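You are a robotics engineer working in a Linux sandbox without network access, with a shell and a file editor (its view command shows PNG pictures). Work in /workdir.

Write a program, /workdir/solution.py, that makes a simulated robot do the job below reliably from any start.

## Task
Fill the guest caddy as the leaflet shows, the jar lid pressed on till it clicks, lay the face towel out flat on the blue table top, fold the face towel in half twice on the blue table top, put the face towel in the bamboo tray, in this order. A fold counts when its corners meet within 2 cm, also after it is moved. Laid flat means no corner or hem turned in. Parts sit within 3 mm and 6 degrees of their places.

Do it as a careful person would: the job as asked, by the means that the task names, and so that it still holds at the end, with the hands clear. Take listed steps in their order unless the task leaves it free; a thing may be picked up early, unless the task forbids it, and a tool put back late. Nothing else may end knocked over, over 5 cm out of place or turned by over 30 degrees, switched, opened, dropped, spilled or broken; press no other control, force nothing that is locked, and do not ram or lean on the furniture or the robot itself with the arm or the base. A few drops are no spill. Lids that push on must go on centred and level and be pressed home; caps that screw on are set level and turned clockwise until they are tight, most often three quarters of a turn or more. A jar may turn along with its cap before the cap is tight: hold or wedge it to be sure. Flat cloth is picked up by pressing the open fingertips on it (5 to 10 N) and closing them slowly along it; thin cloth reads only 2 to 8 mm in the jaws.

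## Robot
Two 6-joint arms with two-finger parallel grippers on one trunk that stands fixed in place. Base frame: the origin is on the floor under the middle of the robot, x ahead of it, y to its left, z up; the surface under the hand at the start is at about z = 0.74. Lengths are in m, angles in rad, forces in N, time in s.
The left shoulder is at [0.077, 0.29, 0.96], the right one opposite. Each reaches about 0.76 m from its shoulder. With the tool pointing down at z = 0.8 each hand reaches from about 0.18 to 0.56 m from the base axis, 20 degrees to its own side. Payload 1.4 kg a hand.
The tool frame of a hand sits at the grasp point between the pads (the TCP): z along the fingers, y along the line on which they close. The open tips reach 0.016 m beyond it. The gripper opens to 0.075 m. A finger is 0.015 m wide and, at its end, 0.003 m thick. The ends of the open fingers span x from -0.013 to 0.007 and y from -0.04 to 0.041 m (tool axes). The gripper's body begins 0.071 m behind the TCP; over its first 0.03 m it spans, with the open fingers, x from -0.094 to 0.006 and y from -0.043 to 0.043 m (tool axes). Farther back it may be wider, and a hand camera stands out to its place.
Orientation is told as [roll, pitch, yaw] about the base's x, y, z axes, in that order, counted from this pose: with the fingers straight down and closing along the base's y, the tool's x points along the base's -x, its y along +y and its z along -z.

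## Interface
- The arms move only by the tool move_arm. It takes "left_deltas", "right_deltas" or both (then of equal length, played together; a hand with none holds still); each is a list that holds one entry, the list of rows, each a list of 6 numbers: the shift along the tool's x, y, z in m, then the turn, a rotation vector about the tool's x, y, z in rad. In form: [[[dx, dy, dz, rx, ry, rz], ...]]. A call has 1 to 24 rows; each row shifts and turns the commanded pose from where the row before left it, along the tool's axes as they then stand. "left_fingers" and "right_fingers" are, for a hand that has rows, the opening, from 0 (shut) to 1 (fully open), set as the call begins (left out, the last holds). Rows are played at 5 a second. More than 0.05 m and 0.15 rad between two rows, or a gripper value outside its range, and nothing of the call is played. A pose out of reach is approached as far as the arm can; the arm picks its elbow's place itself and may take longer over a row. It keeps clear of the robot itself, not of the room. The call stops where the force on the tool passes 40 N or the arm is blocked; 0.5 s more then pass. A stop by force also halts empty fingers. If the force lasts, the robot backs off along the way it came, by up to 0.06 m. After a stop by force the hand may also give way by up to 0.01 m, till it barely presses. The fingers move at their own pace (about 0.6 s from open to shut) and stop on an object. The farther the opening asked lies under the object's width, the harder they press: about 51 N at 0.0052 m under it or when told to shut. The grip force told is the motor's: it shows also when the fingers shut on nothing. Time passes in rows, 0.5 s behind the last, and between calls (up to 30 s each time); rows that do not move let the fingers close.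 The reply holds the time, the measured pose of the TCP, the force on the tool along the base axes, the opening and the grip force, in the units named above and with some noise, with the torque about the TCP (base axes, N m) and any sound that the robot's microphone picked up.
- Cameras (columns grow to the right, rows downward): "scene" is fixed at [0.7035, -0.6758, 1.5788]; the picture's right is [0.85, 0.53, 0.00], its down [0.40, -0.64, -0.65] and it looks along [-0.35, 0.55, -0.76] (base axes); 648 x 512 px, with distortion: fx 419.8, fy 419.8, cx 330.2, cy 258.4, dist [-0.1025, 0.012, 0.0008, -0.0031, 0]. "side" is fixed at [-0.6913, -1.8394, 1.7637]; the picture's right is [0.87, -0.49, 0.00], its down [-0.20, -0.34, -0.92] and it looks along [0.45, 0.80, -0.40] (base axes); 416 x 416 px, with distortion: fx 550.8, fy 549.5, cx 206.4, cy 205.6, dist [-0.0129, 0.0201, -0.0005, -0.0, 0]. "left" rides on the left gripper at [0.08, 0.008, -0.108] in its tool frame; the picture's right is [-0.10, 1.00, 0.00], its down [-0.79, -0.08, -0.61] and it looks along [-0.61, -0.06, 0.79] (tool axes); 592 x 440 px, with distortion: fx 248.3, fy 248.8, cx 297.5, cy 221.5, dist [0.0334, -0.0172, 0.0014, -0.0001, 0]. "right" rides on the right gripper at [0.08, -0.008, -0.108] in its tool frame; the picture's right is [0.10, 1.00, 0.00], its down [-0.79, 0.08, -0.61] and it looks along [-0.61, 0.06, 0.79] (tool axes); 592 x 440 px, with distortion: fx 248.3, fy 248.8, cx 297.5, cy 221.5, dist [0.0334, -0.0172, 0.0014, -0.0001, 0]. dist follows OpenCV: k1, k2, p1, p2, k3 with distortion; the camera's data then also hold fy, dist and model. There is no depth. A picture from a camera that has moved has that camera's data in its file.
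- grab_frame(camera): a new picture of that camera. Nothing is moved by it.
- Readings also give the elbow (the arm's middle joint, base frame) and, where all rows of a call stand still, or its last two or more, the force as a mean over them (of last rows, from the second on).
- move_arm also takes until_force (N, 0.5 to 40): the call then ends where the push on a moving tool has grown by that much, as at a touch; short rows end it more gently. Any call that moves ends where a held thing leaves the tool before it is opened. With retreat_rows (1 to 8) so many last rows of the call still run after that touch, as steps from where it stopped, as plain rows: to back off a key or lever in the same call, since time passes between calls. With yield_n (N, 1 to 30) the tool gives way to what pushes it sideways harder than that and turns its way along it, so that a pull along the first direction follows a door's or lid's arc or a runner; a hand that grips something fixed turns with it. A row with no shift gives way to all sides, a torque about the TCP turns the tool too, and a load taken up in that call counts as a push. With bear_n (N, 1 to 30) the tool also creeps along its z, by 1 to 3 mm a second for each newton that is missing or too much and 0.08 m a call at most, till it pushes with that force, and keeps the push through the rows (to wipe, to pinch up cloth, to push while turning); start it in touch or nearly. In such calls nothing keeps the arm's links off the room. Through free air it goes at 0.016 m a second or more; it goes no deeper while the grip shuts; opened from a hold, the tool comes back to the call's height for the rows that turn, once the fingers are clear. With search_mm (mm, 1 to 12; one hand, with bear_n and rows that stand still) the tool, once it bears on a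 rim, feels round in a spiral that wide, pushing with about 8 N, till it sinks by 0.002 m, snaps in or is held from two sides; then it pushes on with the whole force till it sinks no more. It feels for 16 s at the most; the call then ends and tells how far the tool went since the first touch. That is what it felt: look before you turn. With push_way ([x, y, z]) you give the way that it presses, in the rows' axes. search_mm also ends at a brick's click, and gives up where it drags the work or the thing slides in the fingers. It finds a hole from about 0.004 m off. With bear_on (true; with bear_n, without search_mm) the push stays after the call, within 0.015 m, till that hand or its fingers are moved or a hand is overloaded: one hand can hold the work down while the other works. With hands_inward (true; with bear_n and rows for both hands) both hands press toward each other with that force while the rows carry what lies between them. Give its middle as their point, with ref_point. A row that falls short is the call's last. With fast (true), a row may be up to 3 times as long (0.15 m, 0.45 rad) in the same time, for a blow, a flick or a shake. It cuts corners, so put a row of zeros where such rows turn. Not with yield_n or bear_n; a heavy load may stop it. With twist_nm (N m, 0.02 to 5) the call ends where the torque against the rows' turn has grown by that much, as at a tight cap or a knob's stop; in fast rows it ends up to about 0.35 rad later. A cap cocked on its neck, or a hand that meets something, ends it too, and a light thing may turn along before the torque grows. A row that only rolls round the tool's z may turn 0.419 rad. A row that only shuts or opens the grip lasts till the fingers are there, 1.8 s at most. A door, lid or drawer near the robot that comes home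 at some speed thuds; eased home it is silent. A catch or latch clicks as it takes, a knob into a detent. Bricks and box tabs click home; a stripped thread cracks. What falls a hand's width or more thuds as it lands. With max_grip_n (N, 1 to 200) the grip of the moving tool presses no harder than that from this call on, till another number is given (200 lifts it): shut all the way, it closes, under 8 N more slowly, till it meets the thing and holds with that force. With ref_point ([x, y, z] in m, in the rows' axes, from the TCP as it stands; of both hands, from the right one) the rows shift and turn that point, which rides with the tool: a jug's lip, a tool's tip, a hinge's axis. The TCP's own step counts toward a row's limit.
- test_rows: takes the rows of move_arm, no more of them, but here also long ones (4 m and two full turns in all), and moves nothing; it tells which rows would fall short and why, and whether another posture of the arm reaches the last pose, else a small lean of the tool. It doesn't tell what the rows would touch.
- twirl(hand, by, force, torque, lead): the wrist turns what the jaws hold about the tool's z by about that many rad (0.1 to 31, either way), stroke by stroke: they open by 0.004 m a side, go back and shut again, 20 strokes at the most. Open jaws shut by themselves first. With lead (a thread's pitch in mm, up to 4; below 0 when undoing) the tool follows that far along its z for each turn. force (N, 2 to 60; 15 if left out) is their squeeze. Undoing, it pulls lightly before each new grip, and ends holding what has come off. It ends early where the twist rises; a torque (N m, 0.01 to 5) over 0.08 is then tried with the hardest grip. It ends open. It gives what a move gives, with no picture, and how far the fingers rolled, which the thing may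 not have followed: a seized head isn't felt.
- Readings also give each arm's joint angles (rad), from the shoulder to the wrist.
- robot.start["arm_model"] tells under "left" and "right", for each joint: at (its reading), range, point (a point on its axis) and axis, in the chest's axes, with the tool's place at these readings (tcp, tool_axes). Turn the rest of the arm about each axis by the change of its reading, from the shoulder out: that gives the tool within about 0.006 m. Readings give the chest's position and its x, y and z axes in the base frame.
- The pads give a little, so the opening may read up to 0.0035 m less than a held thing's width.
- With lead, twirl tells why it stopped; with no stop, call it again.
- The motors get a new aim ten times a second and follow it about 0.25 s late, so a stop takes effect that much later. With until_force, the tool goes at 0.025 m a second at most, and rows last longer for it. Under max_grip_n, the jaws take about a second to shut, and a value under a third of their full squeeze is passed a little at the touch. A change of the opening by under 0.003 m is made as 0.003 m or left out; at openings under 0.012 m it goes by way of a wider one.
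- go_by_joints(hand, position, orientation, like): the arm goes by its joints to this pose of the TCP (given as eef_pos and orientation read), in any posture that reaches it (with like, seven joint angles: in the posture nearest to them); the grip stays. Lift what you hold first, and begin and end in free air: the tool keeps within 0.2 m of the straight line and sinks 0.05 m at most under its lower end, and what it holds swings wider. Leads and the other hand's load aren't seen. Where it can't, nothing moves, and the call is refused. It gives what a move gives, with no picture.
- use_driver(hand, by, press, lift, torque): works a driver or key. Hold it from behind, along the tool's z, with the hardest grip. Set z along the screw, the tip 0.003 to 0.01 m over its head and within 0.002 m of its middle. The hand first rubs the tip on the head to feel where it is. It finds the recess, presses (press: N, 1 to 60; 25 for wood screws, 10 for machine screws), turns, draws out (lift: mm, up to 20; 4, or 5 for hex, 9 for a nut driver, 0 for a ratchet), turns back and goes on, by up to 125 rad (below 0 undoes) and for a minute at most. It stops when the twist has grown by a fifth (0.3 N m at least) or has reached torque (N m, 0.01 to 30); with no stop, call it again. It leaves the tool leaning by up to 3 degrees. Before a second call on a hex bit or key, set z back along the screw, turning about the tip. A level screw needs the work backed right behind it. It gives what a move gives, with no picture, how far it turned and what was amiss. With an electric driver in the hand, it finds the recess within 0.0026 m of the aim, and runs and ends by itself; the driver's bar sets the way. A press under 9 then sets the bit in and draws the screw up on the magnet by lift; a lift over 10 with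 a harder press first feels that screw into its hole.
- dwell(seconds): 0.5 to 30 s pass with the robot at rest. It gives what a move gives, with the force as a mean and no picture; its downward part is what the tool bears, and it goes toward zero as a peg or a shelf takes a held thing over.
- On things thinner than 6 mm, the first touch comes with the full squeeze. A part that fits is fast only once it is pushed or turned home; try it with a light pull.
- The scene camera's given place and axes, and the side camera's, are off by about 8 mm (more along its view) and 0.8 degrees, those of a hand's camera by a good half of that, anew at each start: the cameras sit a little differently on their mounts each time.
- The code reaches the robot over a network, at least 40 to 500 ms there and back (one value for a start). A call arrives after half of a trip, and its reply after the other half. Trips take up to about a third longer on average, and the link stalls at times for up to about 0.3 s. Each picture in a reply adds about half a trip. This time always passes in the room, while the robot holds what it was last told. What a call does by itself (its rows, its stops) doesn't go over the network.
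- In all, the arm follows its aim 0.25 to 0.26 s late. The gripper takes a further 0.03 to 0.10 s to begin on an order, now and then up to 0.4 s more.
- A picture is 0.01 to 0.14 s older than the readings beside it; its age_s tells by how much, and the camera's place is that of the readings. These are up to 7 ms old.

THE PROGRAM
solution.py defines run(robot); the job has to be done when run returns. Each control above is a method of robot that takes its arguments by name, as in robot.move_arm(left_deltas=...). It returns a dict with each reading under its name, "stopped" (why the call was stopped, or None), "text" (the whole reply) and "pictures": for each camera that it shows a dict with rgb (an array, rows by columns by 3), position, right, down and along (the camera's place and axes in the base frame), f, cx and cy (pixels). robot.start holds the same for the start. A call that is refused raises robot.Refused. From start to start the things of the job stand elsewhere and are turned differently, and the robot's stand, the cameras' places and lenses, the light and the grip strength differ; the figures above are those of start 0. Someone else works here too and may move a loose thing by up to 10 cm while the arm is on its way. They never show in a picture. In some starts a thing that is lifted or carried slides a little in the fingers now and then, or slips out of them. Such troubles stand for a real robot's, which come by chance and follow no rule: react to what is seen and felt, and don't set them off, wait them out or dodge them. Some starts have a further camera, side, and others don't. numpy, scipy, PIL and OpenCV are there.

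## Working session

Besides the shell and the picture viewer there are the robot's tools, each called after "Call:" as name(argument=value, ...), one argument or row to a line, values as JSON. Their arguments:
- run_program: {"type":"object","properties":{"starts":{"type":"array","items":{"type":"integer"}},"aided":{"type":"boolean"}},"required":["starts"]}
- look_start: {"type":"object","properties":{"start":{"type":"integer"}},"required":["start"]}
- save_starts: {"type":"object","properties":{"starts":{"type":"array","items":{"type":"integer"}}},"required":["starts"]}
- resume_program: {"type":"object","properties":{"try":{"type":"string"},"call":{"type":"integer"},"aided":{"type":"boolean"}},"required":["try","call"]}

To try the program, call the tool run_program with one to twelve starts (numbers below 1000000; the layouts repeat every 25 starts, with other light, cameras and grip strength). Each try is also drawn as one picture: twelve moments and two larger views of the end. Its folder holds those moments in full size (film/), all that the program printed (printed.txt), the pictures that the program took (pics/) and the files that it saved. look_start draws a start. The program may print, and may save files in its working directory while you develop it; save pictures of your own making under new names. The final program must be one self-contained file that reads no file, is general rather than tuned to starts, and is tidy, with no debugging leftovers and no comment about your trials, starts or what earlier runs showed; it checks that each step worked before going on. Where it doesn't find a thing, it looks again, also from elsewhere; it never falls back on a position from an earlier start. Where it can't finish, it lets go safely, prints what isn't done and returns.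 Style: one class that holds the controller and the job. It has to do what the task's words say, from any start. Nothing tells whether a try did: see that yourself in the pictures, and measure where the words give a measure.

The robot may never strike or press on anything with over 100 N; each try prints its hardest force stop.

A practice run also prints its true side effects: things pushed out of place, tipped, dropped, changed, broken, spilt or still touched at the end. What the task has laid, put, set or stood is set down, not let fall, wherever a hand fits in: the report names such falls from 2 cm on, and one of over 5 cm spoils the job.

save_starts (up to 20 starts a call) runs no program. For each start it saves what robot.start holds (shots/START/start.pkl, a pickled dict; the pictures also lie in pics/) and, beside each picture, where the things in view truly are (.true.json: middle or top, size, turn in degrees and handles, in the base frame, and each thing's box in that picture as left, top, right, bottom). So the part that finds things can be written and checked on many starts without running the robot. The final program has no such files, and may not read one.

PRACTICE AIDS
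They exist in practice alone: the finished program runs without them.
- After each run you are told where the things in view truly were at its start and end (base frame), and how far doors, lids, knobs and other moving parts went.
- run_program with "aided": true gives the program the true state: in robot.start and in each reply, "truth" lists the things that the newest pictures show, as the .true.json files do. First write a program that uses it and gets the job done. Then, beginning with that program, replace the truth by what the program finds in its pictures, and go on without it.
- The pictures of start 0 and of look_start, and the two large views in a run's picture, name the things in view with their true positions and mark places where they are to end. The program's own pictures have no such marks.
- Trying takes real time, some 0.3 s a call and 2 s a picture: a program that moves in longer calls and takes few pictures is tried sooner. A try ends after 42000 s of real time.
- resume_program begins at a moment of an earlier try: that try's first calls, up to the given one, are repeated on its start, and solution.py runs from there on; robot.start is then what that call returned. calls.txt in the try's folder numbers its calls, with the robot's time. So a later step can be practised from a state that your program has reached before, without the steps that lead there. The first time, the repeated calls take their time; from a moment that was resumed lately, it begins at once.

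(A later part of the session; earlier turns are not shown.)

```bash
cd /workdir/dev && for s in 426 401 406 351; do echo == $s; grep -E 'wipe.see|even.end|f2.end' ../runs/057_start$s/log.txt | sed -E 's/ open .*wide/ w/; s/\] \[[0-9.]+, [0-9.]+\].*//' | cut -c1-120 | head -14; done; python - <<'E'
import re,glob,ast,numpy as np
# f2 stage by stage: offsets of the four corners along the open direction
for d in sorted(glob.glob('/workdir/runs/057_start*')):
    for l in open(d+'/log.txt'):
        m=re.match(r'\[(\d+) \d+\] (f1.end|f2\.\w+) (\[\[.*?\]\]) open .*wide (\d+) \[(.*?)\] (.*)',l)
        if m and d[-3:] in ('381','365','390'): print(d[-3:],m[1],m[2],m[3],m[5],m[6].strip())
E
```

```text
== 426
[282 550] f2.end [[466, -309, 754], [469, -307, 743], [459, -313, 743], [463, -283, 764]] w 30 [75.1, 24.1] []
[288 559] wipe.see [[466, -309, 754], [469, -307, 743], [459, -313, 743], [463, -283, 764]] w 30 [75.1, 74.8] []
[301 575] wipe.see [[460, -335, 753], [463, -333, 743], [452, -338, 743], [462, -308, 764]] w 32 [75.1, 74.5] []
[313 588] wipe.see [[456, -354, 753], [459, -353, 743], [447, -357, 743], [460, -328, 764]] w 32 [75.1, 74.5] []
[324 602] wipe.see [[453, -362, 756], [455, -359, 746], [443, -362, 743], [455, -347, 775]] w 19 [75.1, 74.8] []
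[334 611] even.end [[453, -362, 756], [455, -359, 746], [443, -362, 743], [455, -347, 775]] w 19 [41.5, 41.8] []
[341 619] wipe.see [[453, -362, 756], [455, -359, 746], [443, -362, 743], [455, -347, 775]] w 19 [41.5, 74.8] []
[351 633] wipe.see [[448, -368, 759], [452, -362, 750], [441, -364, 743], [447, -364, 786]] w 11 [41.5, 75.1] []
[356 638] even.end [[448, -368, 759], [452, -362, 750], [441, -364, 743], [447, -364, 786]] w 11 [41.5, 43.5] []
[363 646] wipe.see [[448, -368, 759], [452, -362, 750], [441, -364, 743], [447, -364, 786]] w 11 [41.5, 75.1] []
[368 651] even.end [[448, -368, 759], [452, -362, 750], [441, -364, 743], [447, -364, 786]] w 11 [41.5, 42.8] []
[375 659] wipe.see [[448, -368, 759], [452, -362, 750], [441, -364, 743], [447, -364, 786]] w 11 [41.5, 75.1] []
[380 664] even.end [[448, -368, 759], [452, -362, 750], [441, -364, 743], [447, -364, 786]] w 11 [41.5, 43.2] []
[387 672] wipe.see [[448, -368, 759], [452, -362, 750], [441, -364, 743], [447, -364, 786]] w 11 [41.5, 75.1] []
== 401
[255 585] f2.end [[452, -317, 743], [460, -317, 751], [458, -317, 768], [444, -299, 769]] w 24 [74.9, 24.1] []
[261 595] wipe.see [[452, -317, 743], [460, -317, 751], [458, -317, 768], [444, -299, 769]] w 24 [74.9, 74.9] []
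[276 616] wipe.see [[458, -332, 743], [466, -332, 751], [464, -334, 766], [452, -314, 767]] w 23 [74.9, 74.5] []
[291 637] wipe.see [[459, -346, 743], [467, -346, 751], [464, -349, 765], [453, -329, 767]] w 23 [74.9, 74.9] []
[303 654] wipe.see [[461, -360, 743], [469, -360, 751], [466, -362, 765], [456, -342, 766]] w 22 [74.9, 74.9] []
[313 665] even.end [[461, -360, 743], [469, -360, 751], [466, -362, 765], [456, -342, 766]] w 22 [41.4, 42.8] []
[320 677] wipe.see [[461, -360, 743], [469, -360, 751], [466, -362, 765], [456, -342, 766]] w 22 [41.4, 74.9] []
[333 695] wipe.see [[460, -363, 743], [468, -363, 753], [462, -369, 772], [459, -355, 772]] w 14 [41.4, 74.9] []
[346 714] wipe.see [[458, -367, 743], [465, -367, 752], [458, -374, 775], [457, -360, 773]] w 14 [41.4, 74.9] []
[351 720] even.end [[458, -367, 743], [465, -367, 752], [458, -374, 775], [457, -360, 773]] w 14 [41.4, 41.8] []
== 406
[105 240] f2.end [[539, -147, 755], [533, -154, 743], [526, -162, 743], [529, -126, 764]] w 36 [75.0, 23.6] []
[111 249] wipe.see [[539, -147, 755], [533, -154, 743], [526, -162, 743], [529, -126, 764]] w 36 [75.0, 75.0] []
[126 266] wipe.see [[544, -176, 756], [538, -182, 743], [531, -190, 743], [538, -155, 765]] w 36 [75.0, 75.0] []
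[141 282] wipe.see [[546, -201, 756], [540, -206, 743], [531, -212, 743], [542, -179, 765]] w 35 [75.0, 74.7] []
[154 297] wipe.see [[544, -215, 780], [538, -217, 752], [529, -215, 743], [542, -195, 777]] w 24 [75.0, 74.7] []
[164 305] even.end [[544, -215, 780], [538, -217, 752], [529, -215, 743], [542, -195, 777]] w 24 [42.5, 41.8] []
[174 324] wipe.see [[544, -215, 780], [538, -217, 752], [529, -215, 743], [542, -195, 777]] w 24 [75.0, 75.0] []
[188 339] wipe.see [[538, -232, 783], [536, -224, 753], [530, -214, 743], [542, -211, 784]] w 21 [75.0, 74.7] []
[201 355] wipe.see [[538, -245, 782], [537, -236, 752], [532, -226, 743], [542, -225, 785]] w 20 [75.0, 75.0] []
[211 365] wipe.see [[539, -250, 784], [538, -243, 752], [533, -231, 743], [544, -229, 784]] w 22 [75.0, 75.0] []
[217 369] even.end [[539, -250, 784], [538, -243, 752], [533, -231, 743], [544, -229, 784]] w 22 [42.2, 42.2] []
[230 393] wipe.see [[539, -250, 784], [538, -243, 752], [533, -231, 743], [544, -229, 784]] w 22 [75.0, 75.0] []
[242 407] wipe.see [[539, -257, 784], [539, -250, 752], [534, -239, 743], [545, -236, 784]] w 22 [75.0, 74.7] []
[255 421] wipe.see [[540, -266, 785], [538, -265, 751], [537, -251, 743], [542, -248, 780]] w 18 [75.0, 74.7] []
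== 351
[356 749] f2.end [[436, -303, 775], [444, -318, 743], [454, -318, 746], [452, -326, 758]] w 28 [75.0, 23.7] []
[362 757] wipe.see [[436, -303, 775], [444, -318, 743], [454, -318, 746], [452, -326, 758]] w 28 [75.0, 74.4] []
[375 770] wipe.see [[442, -320, 774], [451, -333, 743], [461, -333, 747], [459, -342, 757]] w 28 [75.0, 75.0] []
[388 782] wipe.see [[447, -335, 773], [455, -347, 743], [465, -347, 747], [464, -356, 757]] w 27 [75.0, 75.0] []
[401 796] wipe.see [[450, -350, 774], [459, -362, 743], [469, -362, 748], [462, -362, 766]] w 22 [75.0, 74.7] []
[411 803] even.end [[450, -350, 774], [459, -362, 743], [469, -362, 748], [462, -362, 766]] w 22 [43.3, 43.2] []
[428 827] wipe.see [[450, -350, 774], [459, -362, 743], [469, -362, 748], [462, -362, 766]] w 22 [75.0, 75.0] []
[439 838] wipe.see [[462, -353, 778], [461, -362, 743], [470, -362, 747], [464, -368, 772]] w 15 [75.0, 75.0] []
[452 851] wipe.see [[473, -358, 780], [463, -364, 743], [472, -364, 747], [476, -375, 778]] w 17 [75.0, 75.0] []
[465 865] wipe.see [[480, -363, 781], [468, -366, 743], [476, -366, 746], [486, -379, 781]] w 22 [75.0, 75.0] []
[471 869] even.end [[480, -363, 781], [468, -366, 743], [476, -366, 746], [486, -379, 781]] w 22 [41.5, 43.0] []
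[489 897] wipe.see [[480, -363, 781], [468, -366, 743], [476, -366, 746], [486, -379, 781]] w 22 [74.5, 75.0] []
[502 911] wipe.see [[481, -366, 783], [469, -368, 743], [477, -368, 746], [488, -383, 782]] w 24 [74.5, 74.5] []
[513 923] wipe.see [[485, -372, 783], [474, -374, 742], [482, -373, 746], [491, -388, 783]] w 22 [74.5, 75.0] []
365 97 f1.end [[447, 121, 748], [530, -160, 745], [520, -163, 743], [441, 122, 743]] 29.7, 29.7 []
365 109 f2.s1 [[453, 115, 776], [530, -126, 743], [520, -133, 743], [453, 110, 761]] 75.0, 5.9 [[423, 92, 748]]
365 111 f2.c2 [[495, -25, 870], [531, -135, 743], [521, -142, 743], [489, -23, 857]] 75.0, 5.5 []
365 114 f2.c3 [[539, -130, 788], [532, -141, 743], [521, -147, 743], [531, -116, 776]] 75.0, 5.1 [[496, -126, 762]]
365 117 f2.end [[546, -155, 744], [533, -141, 744], [522, -147, 743], [542, -134, 761]] 75.0, 24.2 []
365 583 f1.end [[439, 126, 747], [443, 122, 743], [510, -168, 743], [514, -158, 755]] 30.4, 29.7 []
365 595 f2.s1 [[425, 101, 782], [435, 116, 745], [508, -145, 743], [511, -130, 755]] 75.0, 4.4 [[405, 87, 749]]
365 597 f2.c2 [[461, -34, 880], [457, -1, 864], [508, -146, 743], [512, -132, 755]] 75.0, 4.2 []
365 600 f2.c3 [[495, -141, 791], [499, -120, 794], [508, -148, 743], [511, -134, 758]] 75.0, 4.2 [[466, -132, 763]]
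365 603 f2.end [[510, -156, 749], [518, -123, 772], [508, -148, 743], [513, -133, 749]] 75.0, 24.2 []
381 95 f1.end [[443, 128, 743], [521, -158, 743], [527, -159, 753], [451, 127, 748]] 29.6, 30.3 []
381 107 f2.s1 [[442, 105, 760], [522, -150, 743], [528, -151, 753], [439, 102, 780]] 75.0, 4.9 [[421, 86, 746]]
381 109 f2.c2 [[475, -27, 863], [523, -150, 743], [528, -152, 752], [479, -38, 874]] 75.0, 4.6 []
381 112 f2.c3 [[508, -141, 778], [523, -153, 743], [528, -154, 748], [519, -154, 774]] 75.0, 4.6 [[486, -141, 760]]
381 115 f2.end [[517, -142, 768], [523, -153, 743], [529, -154, 748], [538, -160, 754]] 75.0, 24.4 []
390 314 f1.end [[447, 132, 748], [531, -151, 748], [528, -154, 743], [439, 131, 743]] 29.6, 29.6 []
390 326 f2.s1 [[449, 115, 774], [529, -127, 748], [527, -131, 743], [434, 122, 755]] 74.9, 4.2 [[426, 98, 750]]
390 328 f2.c2 [[490, -19, 866], [529, -127, 748], [527, -131, 743], [470, 1, 853]] 74.9, 4.2 []
390 331 f2.c3 [[529, -125, 778], [530, -129, 748], [528, -133, 743], [504, -107, 782]] 74.9, 4.2 [[496, -118, 761]]
390 334 f2.end [[539, -133, 753], [530, -129, 748], [528, -132, 743], [520, -117, 766]] 74.9, 23.9 []
```

```bash
cd /workdir/dev && python e3.py 053 054 055 056 | cut -c1-175; diff <(sed -n '/def scoop/,/def let_slip/p' src_055/70_towel.py) <(sed -n '/def scoop/,/def let_slip/p' ../src/70_towel.py); cat x24.py | head -40
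```

```text
053_130 445 tray w0  65 END w63 jaws [4.0]
053_130 463 tray w0  63 END w63 jaws [4.3]
053_130 481 tray w0  63 s1 w63 z[11, -2, 21, 11] c2 w66 j 7.4 up3 c4 w172 END w181 jaws [7.7]
053_132 285 tray w0  36 END w38 jaws [6.9]
053_132 301 tray w0  38 END w32 jaws [4.6]
053_132 317 tray w0  32 END w35 jaws [6.7]
053_140 229 tray w0 132 END w131 jaws [2.6]
053_140 248 tray w0 131 END w131 jaws [2.5]
053_140 266 tray w0 131 END w130 jaws [2.6]
053_142 481 tray w0  36 END w37 jaws [7.0]
053_142 499 tray w0  37 s1 w40 z[-1, 10, 30, 27] c2 w65 j 7.0 up3 c4 w172 END w185 jaws [9.0]
053_143 373 tray w0  21 s1 w12 z[14, 17, 31, 33] c2 w12 j 7.8 up4 c4 w12 END w11 jaws [8.9]
055_170 241 even w0  21 move : (0.0,), : 0.066, : 0.34 s1 w20 z[10, 10, 15, 40] c2 w22 j 8.9 up4 c4 w20 END w18 jaws [8.9]
055_172 327 even w0  20 move : (0.0,), : 0.066, : 0.34 END w20 jaws [13.9]
055_172 341 even w0  20 move : (0.0,), : 0.066, : 0.34 s1 w16 z[13, 19, 16, 38] c2 w18 j 8.8 up4 c4 w18 END w23 jaws [10.6]
055_251 379 even w0  19 move : (0.0,), : 0.058, : 0.42 END w17 jaws [11.6]
055_251 405 even w0  17 move : (0.7, 0.42, 0.0), : 0.058, : 0.42 END w16 jaws [24.1]
055_251 421 even w0  16 move : (0.0,), : 0.066, : 0.34 END w33 jaws [21.8]
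055_276 202 even w0  25 move : (0.7, 0.42, 0.0), : 0.058, : 0.42 s1 w21 z[15, 10, 29, 33] c2 w23 j 8.4 up4 c4 w18 END w26 jaws [8.6]
055_276 350 even w0  21 move : (0.0,), : 0.058, : 0.42 END w11 jaws [13.2]
055_276 364 even w0  11 move : (0.0,), : 0.058, : 0.42 END w13 jaws [14.0]
055_276 380 even w0  13 move : (0.0,), : 0.058, : 0.42 s1 w9 z[5, 12, 13, 41] c2 w23 j 6.0 up4 c4 w14 END w18 jaws [8.8]
055_276 398 even w0  18 move : (0.7, 0.42, 0.0), : 0.058, : 0.42 END w17 jaws [6.2]
055_281 187 even w0  31 move : (0.7, 0.42, 0.0), : 0.066, : 0.34 END w11 jaws [6.3]
055_281 204 even w0  11 move : (0.7, 0.42, 0.0), : 0.058, : 0.42 END w32 jaws [23.2]
055_281 219 even w0  32 move : (0.0,), : 0.058, : 0.42 s1 w13 z[7, 0, 3, 33] c2 w108 j 6.3 up2 c4 w31 END w28 jaws [9.2]
055_281 242 even w0  28 move : (0.7, 0.42, 0.0), : 0.058, : 0.42 s1 w25 z[-1, 14, 10, 32] c2 w27 j 10.0 up4 c4 w21 END w22 jaws [10.7]
055_281 265 tray w0  22 move : (0.0,), : 0.066, : 0.34 END w26 jaws [14.3]
055_281 283 tray w0  26 move : (0.0,), : 0.066, : 0.34 END w29 jaws [15.0]
056_178 379 tray w0  22 lift (0.052, 0.45, 0.026) s1 w19 z[12, 19, 32, 32] c2 w14 j 7.7 up4 c4 w20 END w27 jaws [8.0]
056_182 304 tray w0  17 lift (0.052, 0.45, 0.026) END w11 jaws [6.2]
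056_182 322 tray w0  11 lift (0.052, 0.45, 0.026) s1 w12 z[11, 18, 24, 35] c2 w13 j 6.0 up4 END w51 jaws [7.6]
056_182 565 tray w0  16 lift (0.052, 0.45, 0.026) s1 w12 z[8, 12, 30, 34] c2 w11 j 7.5 up4 c4 w11 END w14 jaws [8.0]
056_182 766 tray w0  24 lift (0.052, 0.45, 0.026) END w28 jaws [4.3]
056_184 433 tray w0  19 lift (0.052, 0.45, 0.026) END w9 jaws [6.8]
056_184 450 tray w0   9 lift (0.054, 0.43, 0.034) s1 w11 z[2, 9, 26, 43] c2 w14 j 8.4 up4 c4 w14 END w15 jaws [8.4]
056_186 284 tray w0  19 lift (0.052, 0.45, 0.026) END w19 jaws [7.0]
056_186 300 tray w0  19 lift (0.054, 0.43, 0.034) s1 w15 z[0, 7, 29, 33] c2 w78 j 7.5 up3 c4 w199 END w218 jaws [8.1]
056_189 219 tray w0  27 lift (0.054, 0.43, 0.034) END w21 jaws [6.7]
056_189 235 tray w0  21 lift (0.052, 0.45, 0.026) s1 w12 z[6, 10, 37, 34] c2 w15 j 7.8 up4 c4 w14 END w16 jaws [8.4]
056_189 585 tray w0  29 lift (0.054, 0.43, 0.034) s1 w19 z[3, 1, 10, 30] c2 w114 j 6.1 up3 END w54 jaws [7.8]
056_290 251 tray w0  21 lift (0.052, 0.45, 0.026) s1 w17 z[0, 3, 26, 33] c2 w108 j 8.4 up3 c4 w144 END w146 jaws [8.4]
056_290 394 tray w0  29 lift (0.052, 0.45, 0.026) END w17 jaws [5.9]
056_290 412 tray w0  17 lift (0.052, 0.45, 0.026) END w13 jaws [6.1]
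056_290 432 tray w0  13 lift (0.052, 0.45, 0.026) s1 w11 z[10, 20, 30, 37] c2 w17 j 8.0 up4 c4 w7 END w16 jaws [8.6]
056_290 563 tray w0  28 lift (0.054, 0.43, 0.034) END w33 jaws [4.0]
056_290 580 tray w0  33 lift (0.054, 0.43, 0.034) END w46 jaws [4.0]
056_290 597 tray w0  46 lift (0.054, 0.43, 0.034) END w46 jaws []
056_290 610 tray w0  46 lift (0.054, 0.43, 0.034) END w46 jaws [5.1]
056_290 726 tray w0  22 lift (0.052, 0.45, 0.026) END w16 jaws [7.2]
056_301 90 tray w0  24 lift (0.052, 0.45, 0.026) END w23 jaws [6.8]
056_301 108 tray w0  23 lift (0.052, 0.45, 0.026) END w22 jaws [4.8]
056_301 124 tray w0  22 lift (0.052, 0.45, 0.026) END w20 jaws [6.8]
056_301 140 tray w0  20 lift (0.052, 0.45, 0.026) END w20 jaws [6.1]
056_306 267 tray w0  24 lift (0.052, 0.45, 0.026) END w21 jaws [5.5]
056_306 284 tray w0  21 lift (0.052, 0.45, 0.026) END w16 jaws [6.5]
056_306 300 tray w0  16 lift (0.052, 0.45, 0.026) END w17 jaws [5.8]
056_306 318 tray w0  17 lift (0.054, 0.43, 0.034) END w18 jaws [6.0]
056_306 497 tray w0  15 lift (0.052, 0.45, 0.026) s1 w16 z[-1, 14, 28, 31] c2 w19 j 7.4 up4 c4 w52 END w64 jaws [7.7]
056_315 270 tray w0  28 lift (0.054, 0.43, 0.034) END w14 jaws [6.5]
056_315 286 tray w0  14 lift (0.054, 0.43, 0.034) s1 w12 z[12, 18, 22, 36] c2 w18 j 7.2 up4 END w38 jaws [7.6]
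056_326 132 tray w0  25 lift (0.054, 0.43, 0.034) s1 w23 z[10, 13, 31, 24] c2 w22 j 7.8 up4 c4 w22 END w24 jaws [8.6]
056_326 502 tray w0  26 lift (0.052, 0.45, 0.026) END w27 jaws [6.5]
056_326 520 tray w0  27 lift (0.054, 0.43, 0.034) END w21 jaws [7.3]
056_326 538 tray w0  21 lift (0.052, 0.45, 0.026) END w18 jaws [6.5]
056_326 554 tray w0  18 lift (0.054, 0.43, 0.034) END w20 jaws [6.7]
056_331 281 tray w0  21 lift (0.052, 0.45, 0.026) s1 w21 z[4, 22, 35, 30] c2 w20 j 7.7 up4 c4 w20 END w19 jaws [8.4]
1,5c1,4
<     def scoop(self, spot, inward, layers, opening, deeper, shares=(0.7, 0.42, 0.0)):
<         """The right hand takes all layers at an edge: the hand leans, and its lower finger slides
<         along the table under the edge while the fingers shut, so much deeper than where the upper
<         one came down.  Gives the way from the spot's corner to the fingers."""
<         hand, thickness, roll = "right", LAYER * layers, spot.attitude[2]
---
>     def scoop(self, spot, inward, layers, opening, depth, end_roll=None, rise=0.8):
>         """The right hand takes all layers at an edge: its lower finger slides so deep under them
>         as the fingers shut.  Gives the way from the spot's corner to the fingers."""
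>         hand, thickness = "right", LAYER * layers
8,24c7,16
<         slide = opening * np.cos(roll) + deeper
< 
<         def pose(share):
<             lower = at(((1 - share) * slide - 0.008) * inward, 0.0 if share else 0.8 * thickness - 0.002)
<             return p + lower + max(share * opening, 0.004) / 2 * np.sign(roll) * axes[:, 1], axes
< 
<         self.press_on({hand: pose(1.0)}, opening, 7.0, thickness + 0.004)
<         for share in shares:
<             q = reach(self.true_arm(hand), *pose(share))[0]
<             way = q + self.give(hand, q, -7.0 * UP) - self.aims[hand]
<             steps = np.minimum(np.arange(1, 4 if share else 5) / (3 if len(shares) > 1 else 2), 1.0)
<             stop = self.play({hand: self.aims[hand] + np.outer(steps, way)}, {hand: share * opening},
<                              max_grip_n=50.0)
<             if stop:
<                 break
<         if stop or not self.holds_cloth(hand, layers) or self.reading[hand + "_opening"] > 0.011:
<             self.let_slip({hand: -0.8 * slide * inward})
---
>         self.press_on({hand: (p, axes)}, opening, 7.0, thickness + 0.004)
>         lower = spot.tip - (opening / 2 - 0.002) * np.sign(spot.attitude[2]) * axes[:, 1]
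>         q = reach(self.true_arm(hand), *tip_at(
>             lower + at((depth + 0.008) * inward, rise * thickness - 0.002),
>             tool_axes(*spot.attitude[:2], end_roll or spot.attitude[2])))[0]
>         way = q + self.give(hand, q, -7.0 * UP) - self.aims[hand]
>         stop = self.play({hand: self.aims[hand] + np.outer([0.4, 0.8, 1.0, 1.0, 1.0], way)},
>                          {hand: 0.0}, max_grip_n=50.0)
>         if stop or not self.holds_cloth(hand, layers):
>             self.let_slip({hand: -(depth + 0.008) * inward}, 0.8 * opening)
27,36d18
< 
<     def edge_spot(self, corner, inward, along, far, roll, opening):
<         """Where the right hand begins to scoop an edge, so far along it from a corner."""
<         spot = self.spot("right", [Record(xy=corner, inward=unit(inward + along))],
<                          at(corner + far * along, TABLE), heading(np.sign(roll) * inward) - np.pi / 2,
<                          roll, opening, but=["tray"])
<         if spot is None:
<             raise Trouble("no way to take the towel's edge")
<         self.park("left")
<         return spot
# whole jobs and towel cycles with randomised scoops
T_END = 980
RNG = [None]
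def pick(*v): return v[RNG[0].integers(len(v))]
_see2 = GuestCaddyJob.see_towel
def see_towel(J, *a):
    if _T[0] > T_END + 130 * (STEP[0] in ('f2', 'even', 'tray')): raise SystemError('limit')
    return _see2(J, *a)
GuestCaddyJob.see_towel = see_towel
_f2, _mf, _scoop, _even = GuestCaddyJob.fold_again, GuestCaddyJob.move_folded, GuestCaddyJob.scoop, GuestCaddyJob.even_out
def fold_again(J, *a):
    k = dict(shares=pick((0.0,), (0.7, 0.42, 0.0)), deeper=pick(0.002, 0.01), pushed=pick(0.018, 0.026)); log('VARIANT f2', k)
    return _f2(J, *a, **k)
def move_folded(J, *a):
    o, r = pick((0.058, 0.42), (0.066, 0.34))
    k = dict(shares=pick((0.0,), (0.7, 0.42, 0.0)), opening=o, roll=r); log('VARIANT move', k)
    return _mf(J, *a, **k)
def scoop(J, spot, inward, *a):
    r = _scoop(J, spot, inward, *a); log('BITE', im([r @ inward, r @ turned_left(inward)]), 'pitch', spot.attitude[1], 'corner', im(spot.corners[0].xy)); return r
GuestCaddyJob.fold_again, GuestCaddyJob.move_folded, GuestCaddyJob.scoop = fold_again, move_folded, scoop
def even_twice(J, quarter, square):
    points = _even(J, quarter, square)
    quarter = neat_corners(J.see_towel(points, QUARTER.level), QUARTER)
    return points if quarter is None else _even(J, quarter, square)
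def main(robot):
    n = start_number(robot); LIMIT[0] = 100; RNG[0] = np.random.default_rng(n)
    if n % 25 in (1, 6, 15):
        J = towel_job(robot); GuestCaddyJob.even_out = even_twice
        while True:
            J.do_towel(); rel(J, 'END')
            if _T[0] > T_END - 330: break
            with suppress(Trouble): J.shake_open(J.see_towel(J.things['tray'].p[:2] + ring(0.1, 0.1, 0.0, 0.0, 4)[:, :2], STORED.level), J.towel_place())
        J.park(*HANDS)
    else:
        J = GuestCaddyJob(robot)
        try: J.do_job()
        finally: rel(J, 'END'); log('PARTS', [n + in_seat(J, n)[1:] for n in SEATS])
run = tapped(main)
```

```bash
cd /workdir/dev; cat rs.py; echo ----; cat xr.py | head -30; echo ---; ls ../runs | sed 's/_start.*//' | uniq -c | awk '{printf "%s:%s ", $2,$1}'; ls -la ../runs/057_start381; sed -n 110,122p ../runs/057_start381/calls.txt | cut -c1-150
```

```text
# rs.py RUN CALL exp.py 'VAR=...' : builds solution.py that goes on from the state saved just before look CALL+1
from lib import *
import base64,zlib
r,n,exp=sys.argv[1:4]; n=int(n); D=pickle.load(open(f'/workdir/runs/{r}/log.pkl','rb')); S=states(r)
st=pickle.loads(S[n+1]); st['arms']=D.get('arms') or GuestCaddyJob(Fake(D['start'])).arms
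src=''.join(open(f).read() for f in sorted(glob.glob('/workdir/src/*.py'))+['/workdir/dev/'+x for x in ('harness.py','spy.py','xw.py','xr.py')])
src+=f'''
import base64, zlib
{sys.argv[4] if len(sys.argv)>4 else ''}
def resumed(robot):
    J = GuestCaddyJob.__new__(GuestCaddyJob); vars(J).update(pickle.loads(zlib.decompress(base64.b64decode({base64.b64encode(zlib.compress(pickle.dumps(st)))!r}))))
    J.robot = robot; _T[1] = {n}; robot.calls += [('none', {{}}, {{}})] * {n}; EXTRA.update(arms=J.arms); return J
'''+open('/workdir/dev/'+exp).read()
compile(src,'x','exec'); open('/workdir/solution.py','w').write(src)
----

def snap(J, tag=None):
    return rel(J, tag) if tag else tw(J)
_ta = tool_axes
def tool_axes(yaw=0.0, pitch=0.0, roll=0.0):
    return yawed(yaw) @ rot([roll, 0.0, 0.0]) @ rot([0.0, -pitch, 0.0]) @ DOWN
def attitude(first, last, share):
    a, b = (np.array([s.yaw, s.pitch, getattr(s, 'roll', 0.0)]) for s in (first, last))
    return a + share * (b - a)
def ridge_spot(J, hand, a, b, inset, bias=0.0, turn=0.0, pitch=None):
    """a, b: corner records of an edge; the hand faces into the cloth"""
    along = unit(b.xy - a.xy); inward = unit(a.inward - (a.inward @ along) * along)
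    tip = at((a.xy + b.xy) / 2 + inset * inward + bias * along, CLOTH); f = J.bearing(hand, tip)
    s = Record(tip=tip, yaw=f + wrap(heading(inward) + turn - f), pitch=pitch)
    s.ends = (Record(**vars(a)), Record(**vars(b))); s.inward = inward; s.along = along
    return s
def ridge_sight(J, spots, opening):
    J.travel({h: J.aloft(h, [at(s.tip[:2], CLOTH + 0.06)], [(s.yaw, s.pitch)])[0] for h, s in spots.items()}, opening)
    for h, s in spots.items():
        v = J.look(h); new = [near_corner(v, c) for c in s.ends]
        s.tip = s.tip + at(np.mean([n - c.xy for n, c in zip(new, s.ends)], 0), 0)
        for n, c in zip(new, s.ends): c.xy = n
def ridge_pinch(J, spots, opening, press, grip=50.0):
    poses = {h: tip_at(s.tip, CLOTH, tool_axes(s.yaw, s.pitch)) for h, s in spots.items()}
    J.move({h: [raised(p, 0.035)] for h, p in poses.items()}, step=0.02)
    for h, p in poses.items(): J.settle(h, raised(p, 0.035))
    J.move({h: [p] for h, p in poses.items()}, step=0.008, press=press, rest=1)
    log('down', {h: im(J.tip(h) - s.tip) for h, s in spots.items()})
    J.grip(dict.fromkeys(spots, 0.0), max_grip_n=grip)
    snap(J, 'pinched')
---
003:1 004:4 005:2 006:4 007:4 008:4 009:6 010:2 011:4 012:6 013:6 014:4 015:4 016:1 017:1 018:1 019:1 020:1 021:1 022:1 023:1 024:1 025:1 026:1 027:1 028:1 029:1 030:1 031:1 032:1 033:1 034:1 035:1 036:1 037:1 038:1 039:1 040:1 041:1 042:1 043:1 044:1 046:12 047:12 048:12 049:12 050:12 051:12 052:12 053:12 054:12 055:12 056:12 057:12 total 108648
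drwxr-xr-x   4 agent agent      4096 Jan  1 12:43 .
drwxr-xr-x 226 agent agent     12288 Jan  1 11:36 ..
-rw-r--r--   1 agent agent     13188 Jan  1  1970 calls.txt
drwxr-xr-x   2 agent agent      4096 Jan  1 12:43 film
-rw-r--r--   1 agent agent   1215064 Jan  1  1970 film.png
-rw-r--r--   1 agent agent 106834653 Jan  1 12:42 log.pkl
-rw-r--r--   1 agent agent     36327 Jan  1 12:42 log.txt
drwxr-xr-x   2 agent agent     20480 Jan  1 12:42 pics
-rw-r--r--   1 agent agent       274 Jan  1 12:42 printed.txt
-rw-r--r--   1 agent agent    146009 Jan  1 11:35 solution.py
-rw-r--r--   1 agent agent   2948573 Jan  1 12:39 states.pkl
110 251.3 s grab_frame
111 255.0 s move_arm
112 255.2 s grab_frame
113 261.4 s move_arm
114 264.2 s move_arm
115 264.5 s grab_frame
116 268.8 s move_arm
117 269.1 s grab_frame
118 269.6 s grab_frame
119 273.2 s move_arm
120 273.4 s grab_frame
121 273.9 s grab_frame
122 276.1 s move_arm
```

```bash
cd /workdir/runs && for d in 02[0-9]_* 03[0-9]_* 04[0-4]_*; do a=$(stat -c %Y $d/solution.py); b=$(stat -c %Y $d/log.pkl 2>/dev/null || echo 0); echo "$d real $((b-a)) first $(head -1 $d/log.txt | cut -c1-12) last $(grep -E '^\[' $d/log.txt | tail -1 | cut -c1-12)"; done; sed -n 30,60p ../dev/lib.py; df -h /workdir | tail -1
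```

```text
020_start1 real 25 first [153 0] half last [159 274] Tr
021_start1 real 226 first [153 0] half last [189 312] en
022_start1 real 169 first [122 0] flat last [151 257] Tr
023_start1 real 171 first [123 262] gr last [123 262] gr
024_start1 real 537 first [122 0] flat last [196 312] en
025_start1 real 295 first [158 0] half last [185 294] en
026_start1 real 192 first [158 0] half last [181 294] en
027_start1 real 15 first [122 0] flat last [124 228] Tr
028_start1 real 123 first [122 0] flat last [148 253] Tr
029_start1 real 144 first [158 0] half last [186 294] en
030_start1 real 987 first [158 0] half last [210 317] fr
031_start1 real 403 first [158 0] half last [215 335] en
032_start1 real 272 first [158 0] half last [212 325] Tr
033_start1 real 648 first [158 0] half last [269 397] fr
034_start1 real 283 first [158 0] half last [207 323] en
035_start1 real 182 first [158 0] half last [193 296] en
036_start1 real 217 first [158 0] half last [189 296] en
037_start1 real 116 first [158 0] half last [173 283] Tr
038_start1 real 428 first [167 0] half last [193 319] en
039_start1 real 473 first [158 0] half last [210 348] Tr
040_start1 real 578 first [167 0] half last [261 400] fr
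041_start1 real 1485 first [167 0] half last [207 335] en
042_start1 real 442 first [167 0] half last [229 354] fr
043_start1 real 1804 first [167 0] half last [201 333] en
044_start1 real 1484 first [167 0] half last [201 327] en
    D=run_log(r); rb=Fake(D['start']); J=GuestCaddyJob(rb)
    for i,(n,kw,rr) in enumerate(D['calls'][:upto]):
        if n=='grab_frame':
            if kw['camera'] in HANDS: rb.r=rr; yield i+1,J,J.look(kw['camera']),rr
        elif 'left_eef_pos' in rr: J.reading=rr
def top(views,c,half=0.25,z=0.744,s=1000):
    g=np.moveaxis(np.mgrid[c[0]+half:c[0]-half:-1/s,c[1]+half:c[1]-half:-1/s],0,-1)
    ims=[sample(v.rgb,project(v,np.dstack([g,np.full(g.shape[:2],z)]))) for v in views]
    o=np.ascontiguousarray(np.max(ims,0).astype(np.uint8)[...,::-1])
    return o,(lambda p:((np.array(c[:2])+half-np.array(p)[...,:2])*s)[...,::-1])
def towel_truth(rr): return next((t for t in rr.get('truth') or [] if t['name']=='face towel'),None)
def draw_cloth(views,cl,t=None,half=0.22):
    o,px=top(views,cl.middle,half)
    dots(o,px(cl.points[cl.seen][::4]),1,(0,255,0),0); dots(o,px(cl.points[~cl.seen][::4]),1,(0,0,255),1)
    for c in cloth_corners(cl):
        cv2.line(o,tuple(px(c.xy).astype(int).tolist()),tuple(px(c.xy+.03*c.inward).astype(int).tolist()),(255,0,0),2); cv2.putText(o,'%.1f'%c.doubt,tuple((px(c.xy-.01*c.inward)+[-20,0]).astype(int).tolist()),0,.4,(120,0,0),1)
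    H=sorted(hems(cl),key=lambda h:h.doubt)[:2]
    for k,h in enumerate(H):
        a,b=[px(e.xy).astype(int) for e in h.ends]; cv2.line(o,tuple(a.tolist()),tuple(b.tolist()),(255,0,255),2-k); cv2.putText(o,'%.1f'%h.doubt,tuple(((a+b)//2).tolist()),0,.5,(0,0,0),2)
    if t:
        for i,c in enumerate(t['own_corners']): dots(o,px(c),1,(0,0,255),3); cv2.putText(o,str(i),tuple((px(c)+4).astype(int).tolist()),0,.5,(0,0,255),1)
    return o
def layout(s):
    T={}
    for k in (s%25+25,s%25):
        if k<40: T.update(truth(k))
    return T
class Replayer:
    "feeds a run's logged replies to the present code, whatever it asks; stops at the first call of another kind"
    Refused=RuntimeError
    def __init__(s,r): s.D=run_log(r); s.start=s.D['start']; s.i=0
/dev/vda        252G   21G   61G  26% /
```

```bash
cd /workdir/dev && cat t_f1s.py; python t_f1s.py 057 2>&1 | cut -c1-190; diff <(sed -n '/def side_spot/,/def fold_again/p' src_056/70_towel.py) <(sed -n '/def side_spot/,/def fold_again/p' ../src/70_towel.py)
```

```text
# first folds: slant asked, skew got, and the result
import re,glob,ast,sys,numpy as np
N=np.linalg.norm; R=[]
for d in sorted(sum((glob.glob('/workdir/runs/%s_start*'%r) for r in sys.argv[1:]),[])):
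    s=d.split('start')[-1]; sl=None; c=None; tips=None
    for l in open(d+'/log.txt'):
        m=re.match(r'\[(\d+) \d+\] (\S+) (\[\[.*?\]\]) open (\S+) .*wide (\d+) \[(.*?)\] (.*)',l)
        if 'VARIANT slant' in l: sl=l.split('slant')[1].strip()
        if 'STEP f1' in l:
            k=np.argsort(np.arctan2(*(c-c.mean(0))[:,1::-1].T)); o=np.roll(k,-np.argmin(c[k,:2]@[1,-1])); c0=c[o,:2]; s0=sl; tips=None; z0=c[o,2]-743
        if m: c=np.array(ast.literal_eval(m[3]),float)
        if m and m[2]=='f1.p1': tips=np.array(ast.literal_eval(m[7]))[:,:2]; j=m[6]
        if m and m[2]=='f1.end':
            u0=c0[0]-c0[1]+c0[3]-c0[2]; u0/=N(u0); skew=((c0[2]+c0[3]-c0[0]-c0[1])/2)@u0
            BL,BR,TR,TL=c[o,:2]; u=BL+TL-BR-TR; u/=N(u); a=np.array([u[1],-u[0]])
            if tips is None: print(s,m[1],s0,'miss skew %d'%skew); continue
            a0=np.array([u0[1],-u0[0]]); off=[(tips[0]-(c0[0]+c0[3])/2)@a0,(tips[1]-(c0[1]+c0[2])/2)@a0]
            r=[skew,(TL-BL)@a,(TR-BR)@a,(TL-BL)@u,(TR-BR)@u]; R.append(r)
            print(s,m[1],'%-13s'%s0,'yaw %5.2f skew %3d | aL %3d aR %3d sL %3d sR %3d'%(np.arctan2(a0[1],a0[0]),*r),'| off %3d %3d'%tuple(off),'jaws',j,'z',z0.astype(int))
221 182 None          yaw -0.04 skew   2 | aL   4 aR  10 sL   5 sR   6 | off  -2  -3 jaws 4.0, 3.5 z [0 5 0 0]
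221 408 None          yaw -0.03 skew  -3 | aL  -6 aR   8 sL   0 sR   3 | off   2  -3 jaws 3.8, 3.8 z [0 7 0 0]
351 204 None          yaw -0.03 skew   5 | aL   3 aR  15 sL  10 sR  12 | off  -3   0 jaws 3.6, 4.0 z [0 8 0 0]
351 338 None          yaw -0.10 skew   4 | aL   9 aR   9 sL  -7 sR   0 | off  -4  -2 jaws 3.4, 3.7 z [10  2  0  0]
356 126 None          yaw  0.01 skew  -4 | aL  42 aR   5 sL -26 sR -31 | off  -7  -5 jaws 2.9, 3.8 z [ 3 11  0  0]
356 385 None          yaw  0.02 skew  -6 | aL  16 aR   7 sL -10 sR -12 | off   0   2 jaws 4.2, 2.9 z [4 6 0 3]
365 97 None          yaw  0.04 skew   0 | aL   5 aR  10 sL  -2 sR   0 | off   0   0 jaws 4.8, 4.0 z [0 5 0 0]
365 583 None          yaw -0.03 skew   1 | aL  -2 aR   6 sL   4 sR   8 | off  -5   0 jaws 4.4, 4.0 z [13  4  6  0]
376 102 None          yaw -0.23 skew  16 | aL   4 aR  14 sL  13 sR  12 | off   0  -1 jaws 2.8, 4.0 z [8 0 0 0]
376 205 None          yaw -0.01 skew   1 | aL   7 aR  31 sL  12 sR   9 | off   0  -4 jaws 2.8, 3.2 z [1 3 0 0]
381 95 None          yaw  0.00 skew  -2 | aL   7 aR   5 sL  -3 sR  -2 | off  -3  -3 jaws 3.8, 3.4 z [ 0 13  4  0]
390 314 None          yaw  0.03 skew   1 | aL   7 aR   3 sL  -1 sR   1 | off  -5  -3 jaws 4.6, 4.6 z [9 1 0 0]
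401 235 None          yaw  0.09 skew  -1 | aL  21 aR   7 sL   0 sR   0 | off  -1  -1 jaws 2.9, 3.6 z [0 2 2 0]
406 85 None          yaw -0.04 skew   8 | aL   6 aR   8 sL   6 sR   7 | off  -4  -4 jaws 4.0, 3.7 z [ 6 10  0  0]
406 546 None          yaw -0.24 skew   4 | aL   9 aR  10 sL   3 sR   4 | off  -2  -3 jaws 3.7, 3.7 z [0 0 5 3]
415 97 None          yaw  0.01 skew   2 | aL   3 aR  10 sL   4 sR   4 | off   1  -2 jaws 5.0, 3.9 z [5 3 0 0]
415 268 None          yaw -0.32 skew  16 | aL   6 aR   2 sL   0 sR   7 | off   1   1 jaws 4.8, 3.9 z [ 0  1 21  0]
415 446 None          yaw -0.16 skew  13 | aL   2 aR  23 sL   9 sR  11 | off  -2  -2 jaws 6.5, 4.1 z [15  2  0  0]
426 158 None          yaw -0.22 skew  14 | aL  17 aR   7 sL  11 sR   8 | off  -5   0 jaws 2.0, 3.7 z [0 1 0 0]
426 264 None          yaw  0.05 skew   0 | aL   5 aR  10 sL   3 sR   4 | off  -2  -1 jaws 3.7, 3.7 z [8 6 0 0]
426 507 None          yaw -0.03 skew   2 | aL   4 aR  12 sL   1 sR   3 | off  -1   0 jaws 3.7, 3.7 z [3 0 1 2]
431 120 None          yaw  0.01 skew   0 | aL  41 aR   6 sL -22 sR -24 | off  -4  -5 jaws 3.2, 3.2 z [9 8 7 0]
431 311 None          yaw  0.15 skew  -4 | aL  42 aR  -7 sL -28 sR -29 | off  -8  -4 jaws 3.0, 3.4 z [12  0  0  0]
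7c7
<             spot = self.spot(hand, ends, at(middle + OFF_MIDDLE[hand] * away + inset * inward, CLOTH),
---
>             spot = self.spot(hand, ends, at(middle + inset * inward, CLOTH),
```

```bash
cd /workdir/dev && grep -n "OFF_MIDDLE\|SLANT" src_056/*.py src_055/*.py | cut -c1-170; python t_f1s.py 052 053 054 055 056 057 > /tmp/f1.txt; python - <<'E'
import re,numpy as np
R=[]
for l in open('/tmp/f1.txt'):
    m=re.search(r'skew +(-?\d+) \| aL +(-?\d+) aR +(-?\d+) sL +(-?\d+) sR +(-?\d+) \| off +(-?\d+) +(-?\d+) jaws ([\d.]+), ([\d.]+)',l)
    if m: R.append([float(x) for x in m.groups()])
R=np.array(R); print(len(R), open('/tmp/f1.txt').read().count('miss'))
for h,a,o,j in (('L',1,5,7),('R',2,6,8)):
    for lo,hi in ((-30,-7),(-7,-4),(-4,-2),(-2,0),(0,2),(2,4),(4,7),(7,30)):
        k=(R[:,o]>=lo)&(R[:,o]<hi); print(h,lo,hi,' '.join('%d(%.1f)'%(x,y) for x,y in sorted(zip(R[k,a],R[k,j]))))
E
```

```text
src_056/35_cloth.py:15:SLANT = 0.06
src_056/35_cloth.py:23:OFF_MIDDLE = {"left": 0.0, "right": 0.002}   # how far beyond that middle
src_056/70_towel.py:42:            turn = np.array([[1.0, -SLANT, 0.0], [0.0, 1.0, 0.0], UP]) @ yawed(yaw).T
src_056/70_towel.py:399:            spot = self.spot(hand, ends, at(middle + OFF_MIDDLE[hand] * away + inset * inward, CLOTH),
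123 48
L -30 -7 42(3.0)
L -7 -4 -2(4.4) 5(3.6) 7(4.6) 17(2.0) 22(3.8) 42(2.9)
L -4 -2 3(3.6) 3(3.8) 4(3.8) 4(4.2) 5(3.8) 6(3.1) 6(3.4) 6(3.5) 6(4.0) 7(3.1) 7(3.7) 7(3.8) 8(3.7) 8(4.2) 9(3.4) 10(3.6) 10(3.7) 19(3.9) 41(3.2) 254(4.2)
L -2 0 -6(3.8) 2(6.5) 3(3.6) 3(4.6) 4(3.6) 4(3.7) 4(4.0) 5(3.7) 5(3.9) 5(4.0) 5(4.6) 6(2.3) 6(3.8) 6(3.9) 6(4.0) 6(4.1) 7(4.0) 9(3.7) 9(3.7) 9(3.8) 11(3.7) 11(4.6) 17(3.6) 21(2.9) 21(3.9) 25(3.7) 252(3.8)
L 0 2 -15(2.2) -12(3.3) -11(3.2) -10(4.2) -9(4.0) -9(4.0) -7(4.2) -2(4.0) 0(4.0) 1(4.7) 2(3.0) 2(3.6) 2(3.9) 3(3.6) 3(4.6) 3(5.0) 4(2.6) 4(2.8) 4(3.6) 4(4.6) 5(3.4) 5(3.9) 5(4.8) 6(4.2) 6(4.6) 6(4.8) 7(2.8) 7(3.6) 7(3.7) 8(3.6) 8(3.6) 8(3.6) 8(3.7) 8(3.8) 10(3.7) 11(3.6) 11(4.6) 13(3.7) 16(2.5) 16(4.2) 20(3.9) 38(2.8) 39(3.4) 48(3.6)
L 2 4 -29(4.1) -15(3.1) -13(4.0) -6(3.8) 1(4.0) 2(2.9) 2(3.9) 4(3.4) 4(3.6) 4(3.8) 4(4.0) 5(3.7) 7(4.7) 8(3.8) 44(3.8)
L 4 7 4(3.3) 4(3.4) 6(3.3) 7(3.8) 7(4.0) 14(3.5) 17(3.2) 24(3.4) 44(3.8)
L 7 30 -15(3.8)
R -30 -7 
R -7 -4 2(3.1) 5(3.8) 6(3.2)
R -4 -2 -7(3.4) 2(2.7) 3(4.6) 5(3.4) 5(3.8) 5(4.6) 6(4.3) 6(4.7) 8(3.7) 8(3.8) 10(3.5) 10(3.7) 12(3.9) 14(4.0) 31(3.2) 226(4.2)
R -2 0 0(3.8) 3(2.9) 4(3.6) 4(3.9) 4(4.0) 4(4.5) 5(3.6) 6(3.8) 6(3.9) 6(4.1) 7(3.6) 7(3.9) 9(3.7) 10(3.7) 10(3.9) 14(4.0) 17(3.8) 18(3.4) 23(4.1) 41(3.8)
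R 0 2 -13(3.1) -5(4.0) 0(3.3) 0(3.8) 2(3.9) 3(3.8) 3(3.9) 4(3.3) 4(3.9) 4(3.9) 5(2.9) 5(3.6) 6(4.0) 6(4.4) 6(4.6) 7(3.7) 7(3.8) 7(4.0) 7(4.5) 7(4.6) 8(3.0) 8(3.6) 8(4.2) 9(4.1) 9(4.6) 9(4.6) 10(4.0) 10(4.2) 10(4.7) 11(3.8) 11(4.4) 12(3.7) 12(4.6) 15(4.0) 17(3.1) 17(4.1) 22(3.9) 254(3.8)
R 2 4 1(3.6) 2(4.2) 3(3.1) 3(3.7) 5(3.0) 5(3.9) 6(3.0) 6(3.5) 6(3.8) 7(2.7) 7(2.9) 7(3.2) 7(4.0) 8(3.5) 8(3.8) 8(4.6) 9(3.7) 10(3.9) 10(4.2) 11(3.9) 11(4.0) 12(3.6) 25(4.2) 25(4.2)
R 4 7 -34(3.0) -11(4.1) -8(4.2) -7(3.8) -5(3.6) -1(3.6) 1(3.9) 4(3.5) 4(4.3) 7(3.1) 7(4.2) 18(3.8) 27(6.2) 40(2.2)
R 7 30 -1(3.4) 0(3.4) 2(3.1) 2(3.8) 4(3.4) 5(3.1) 6(3.0) 15(3.2)
```

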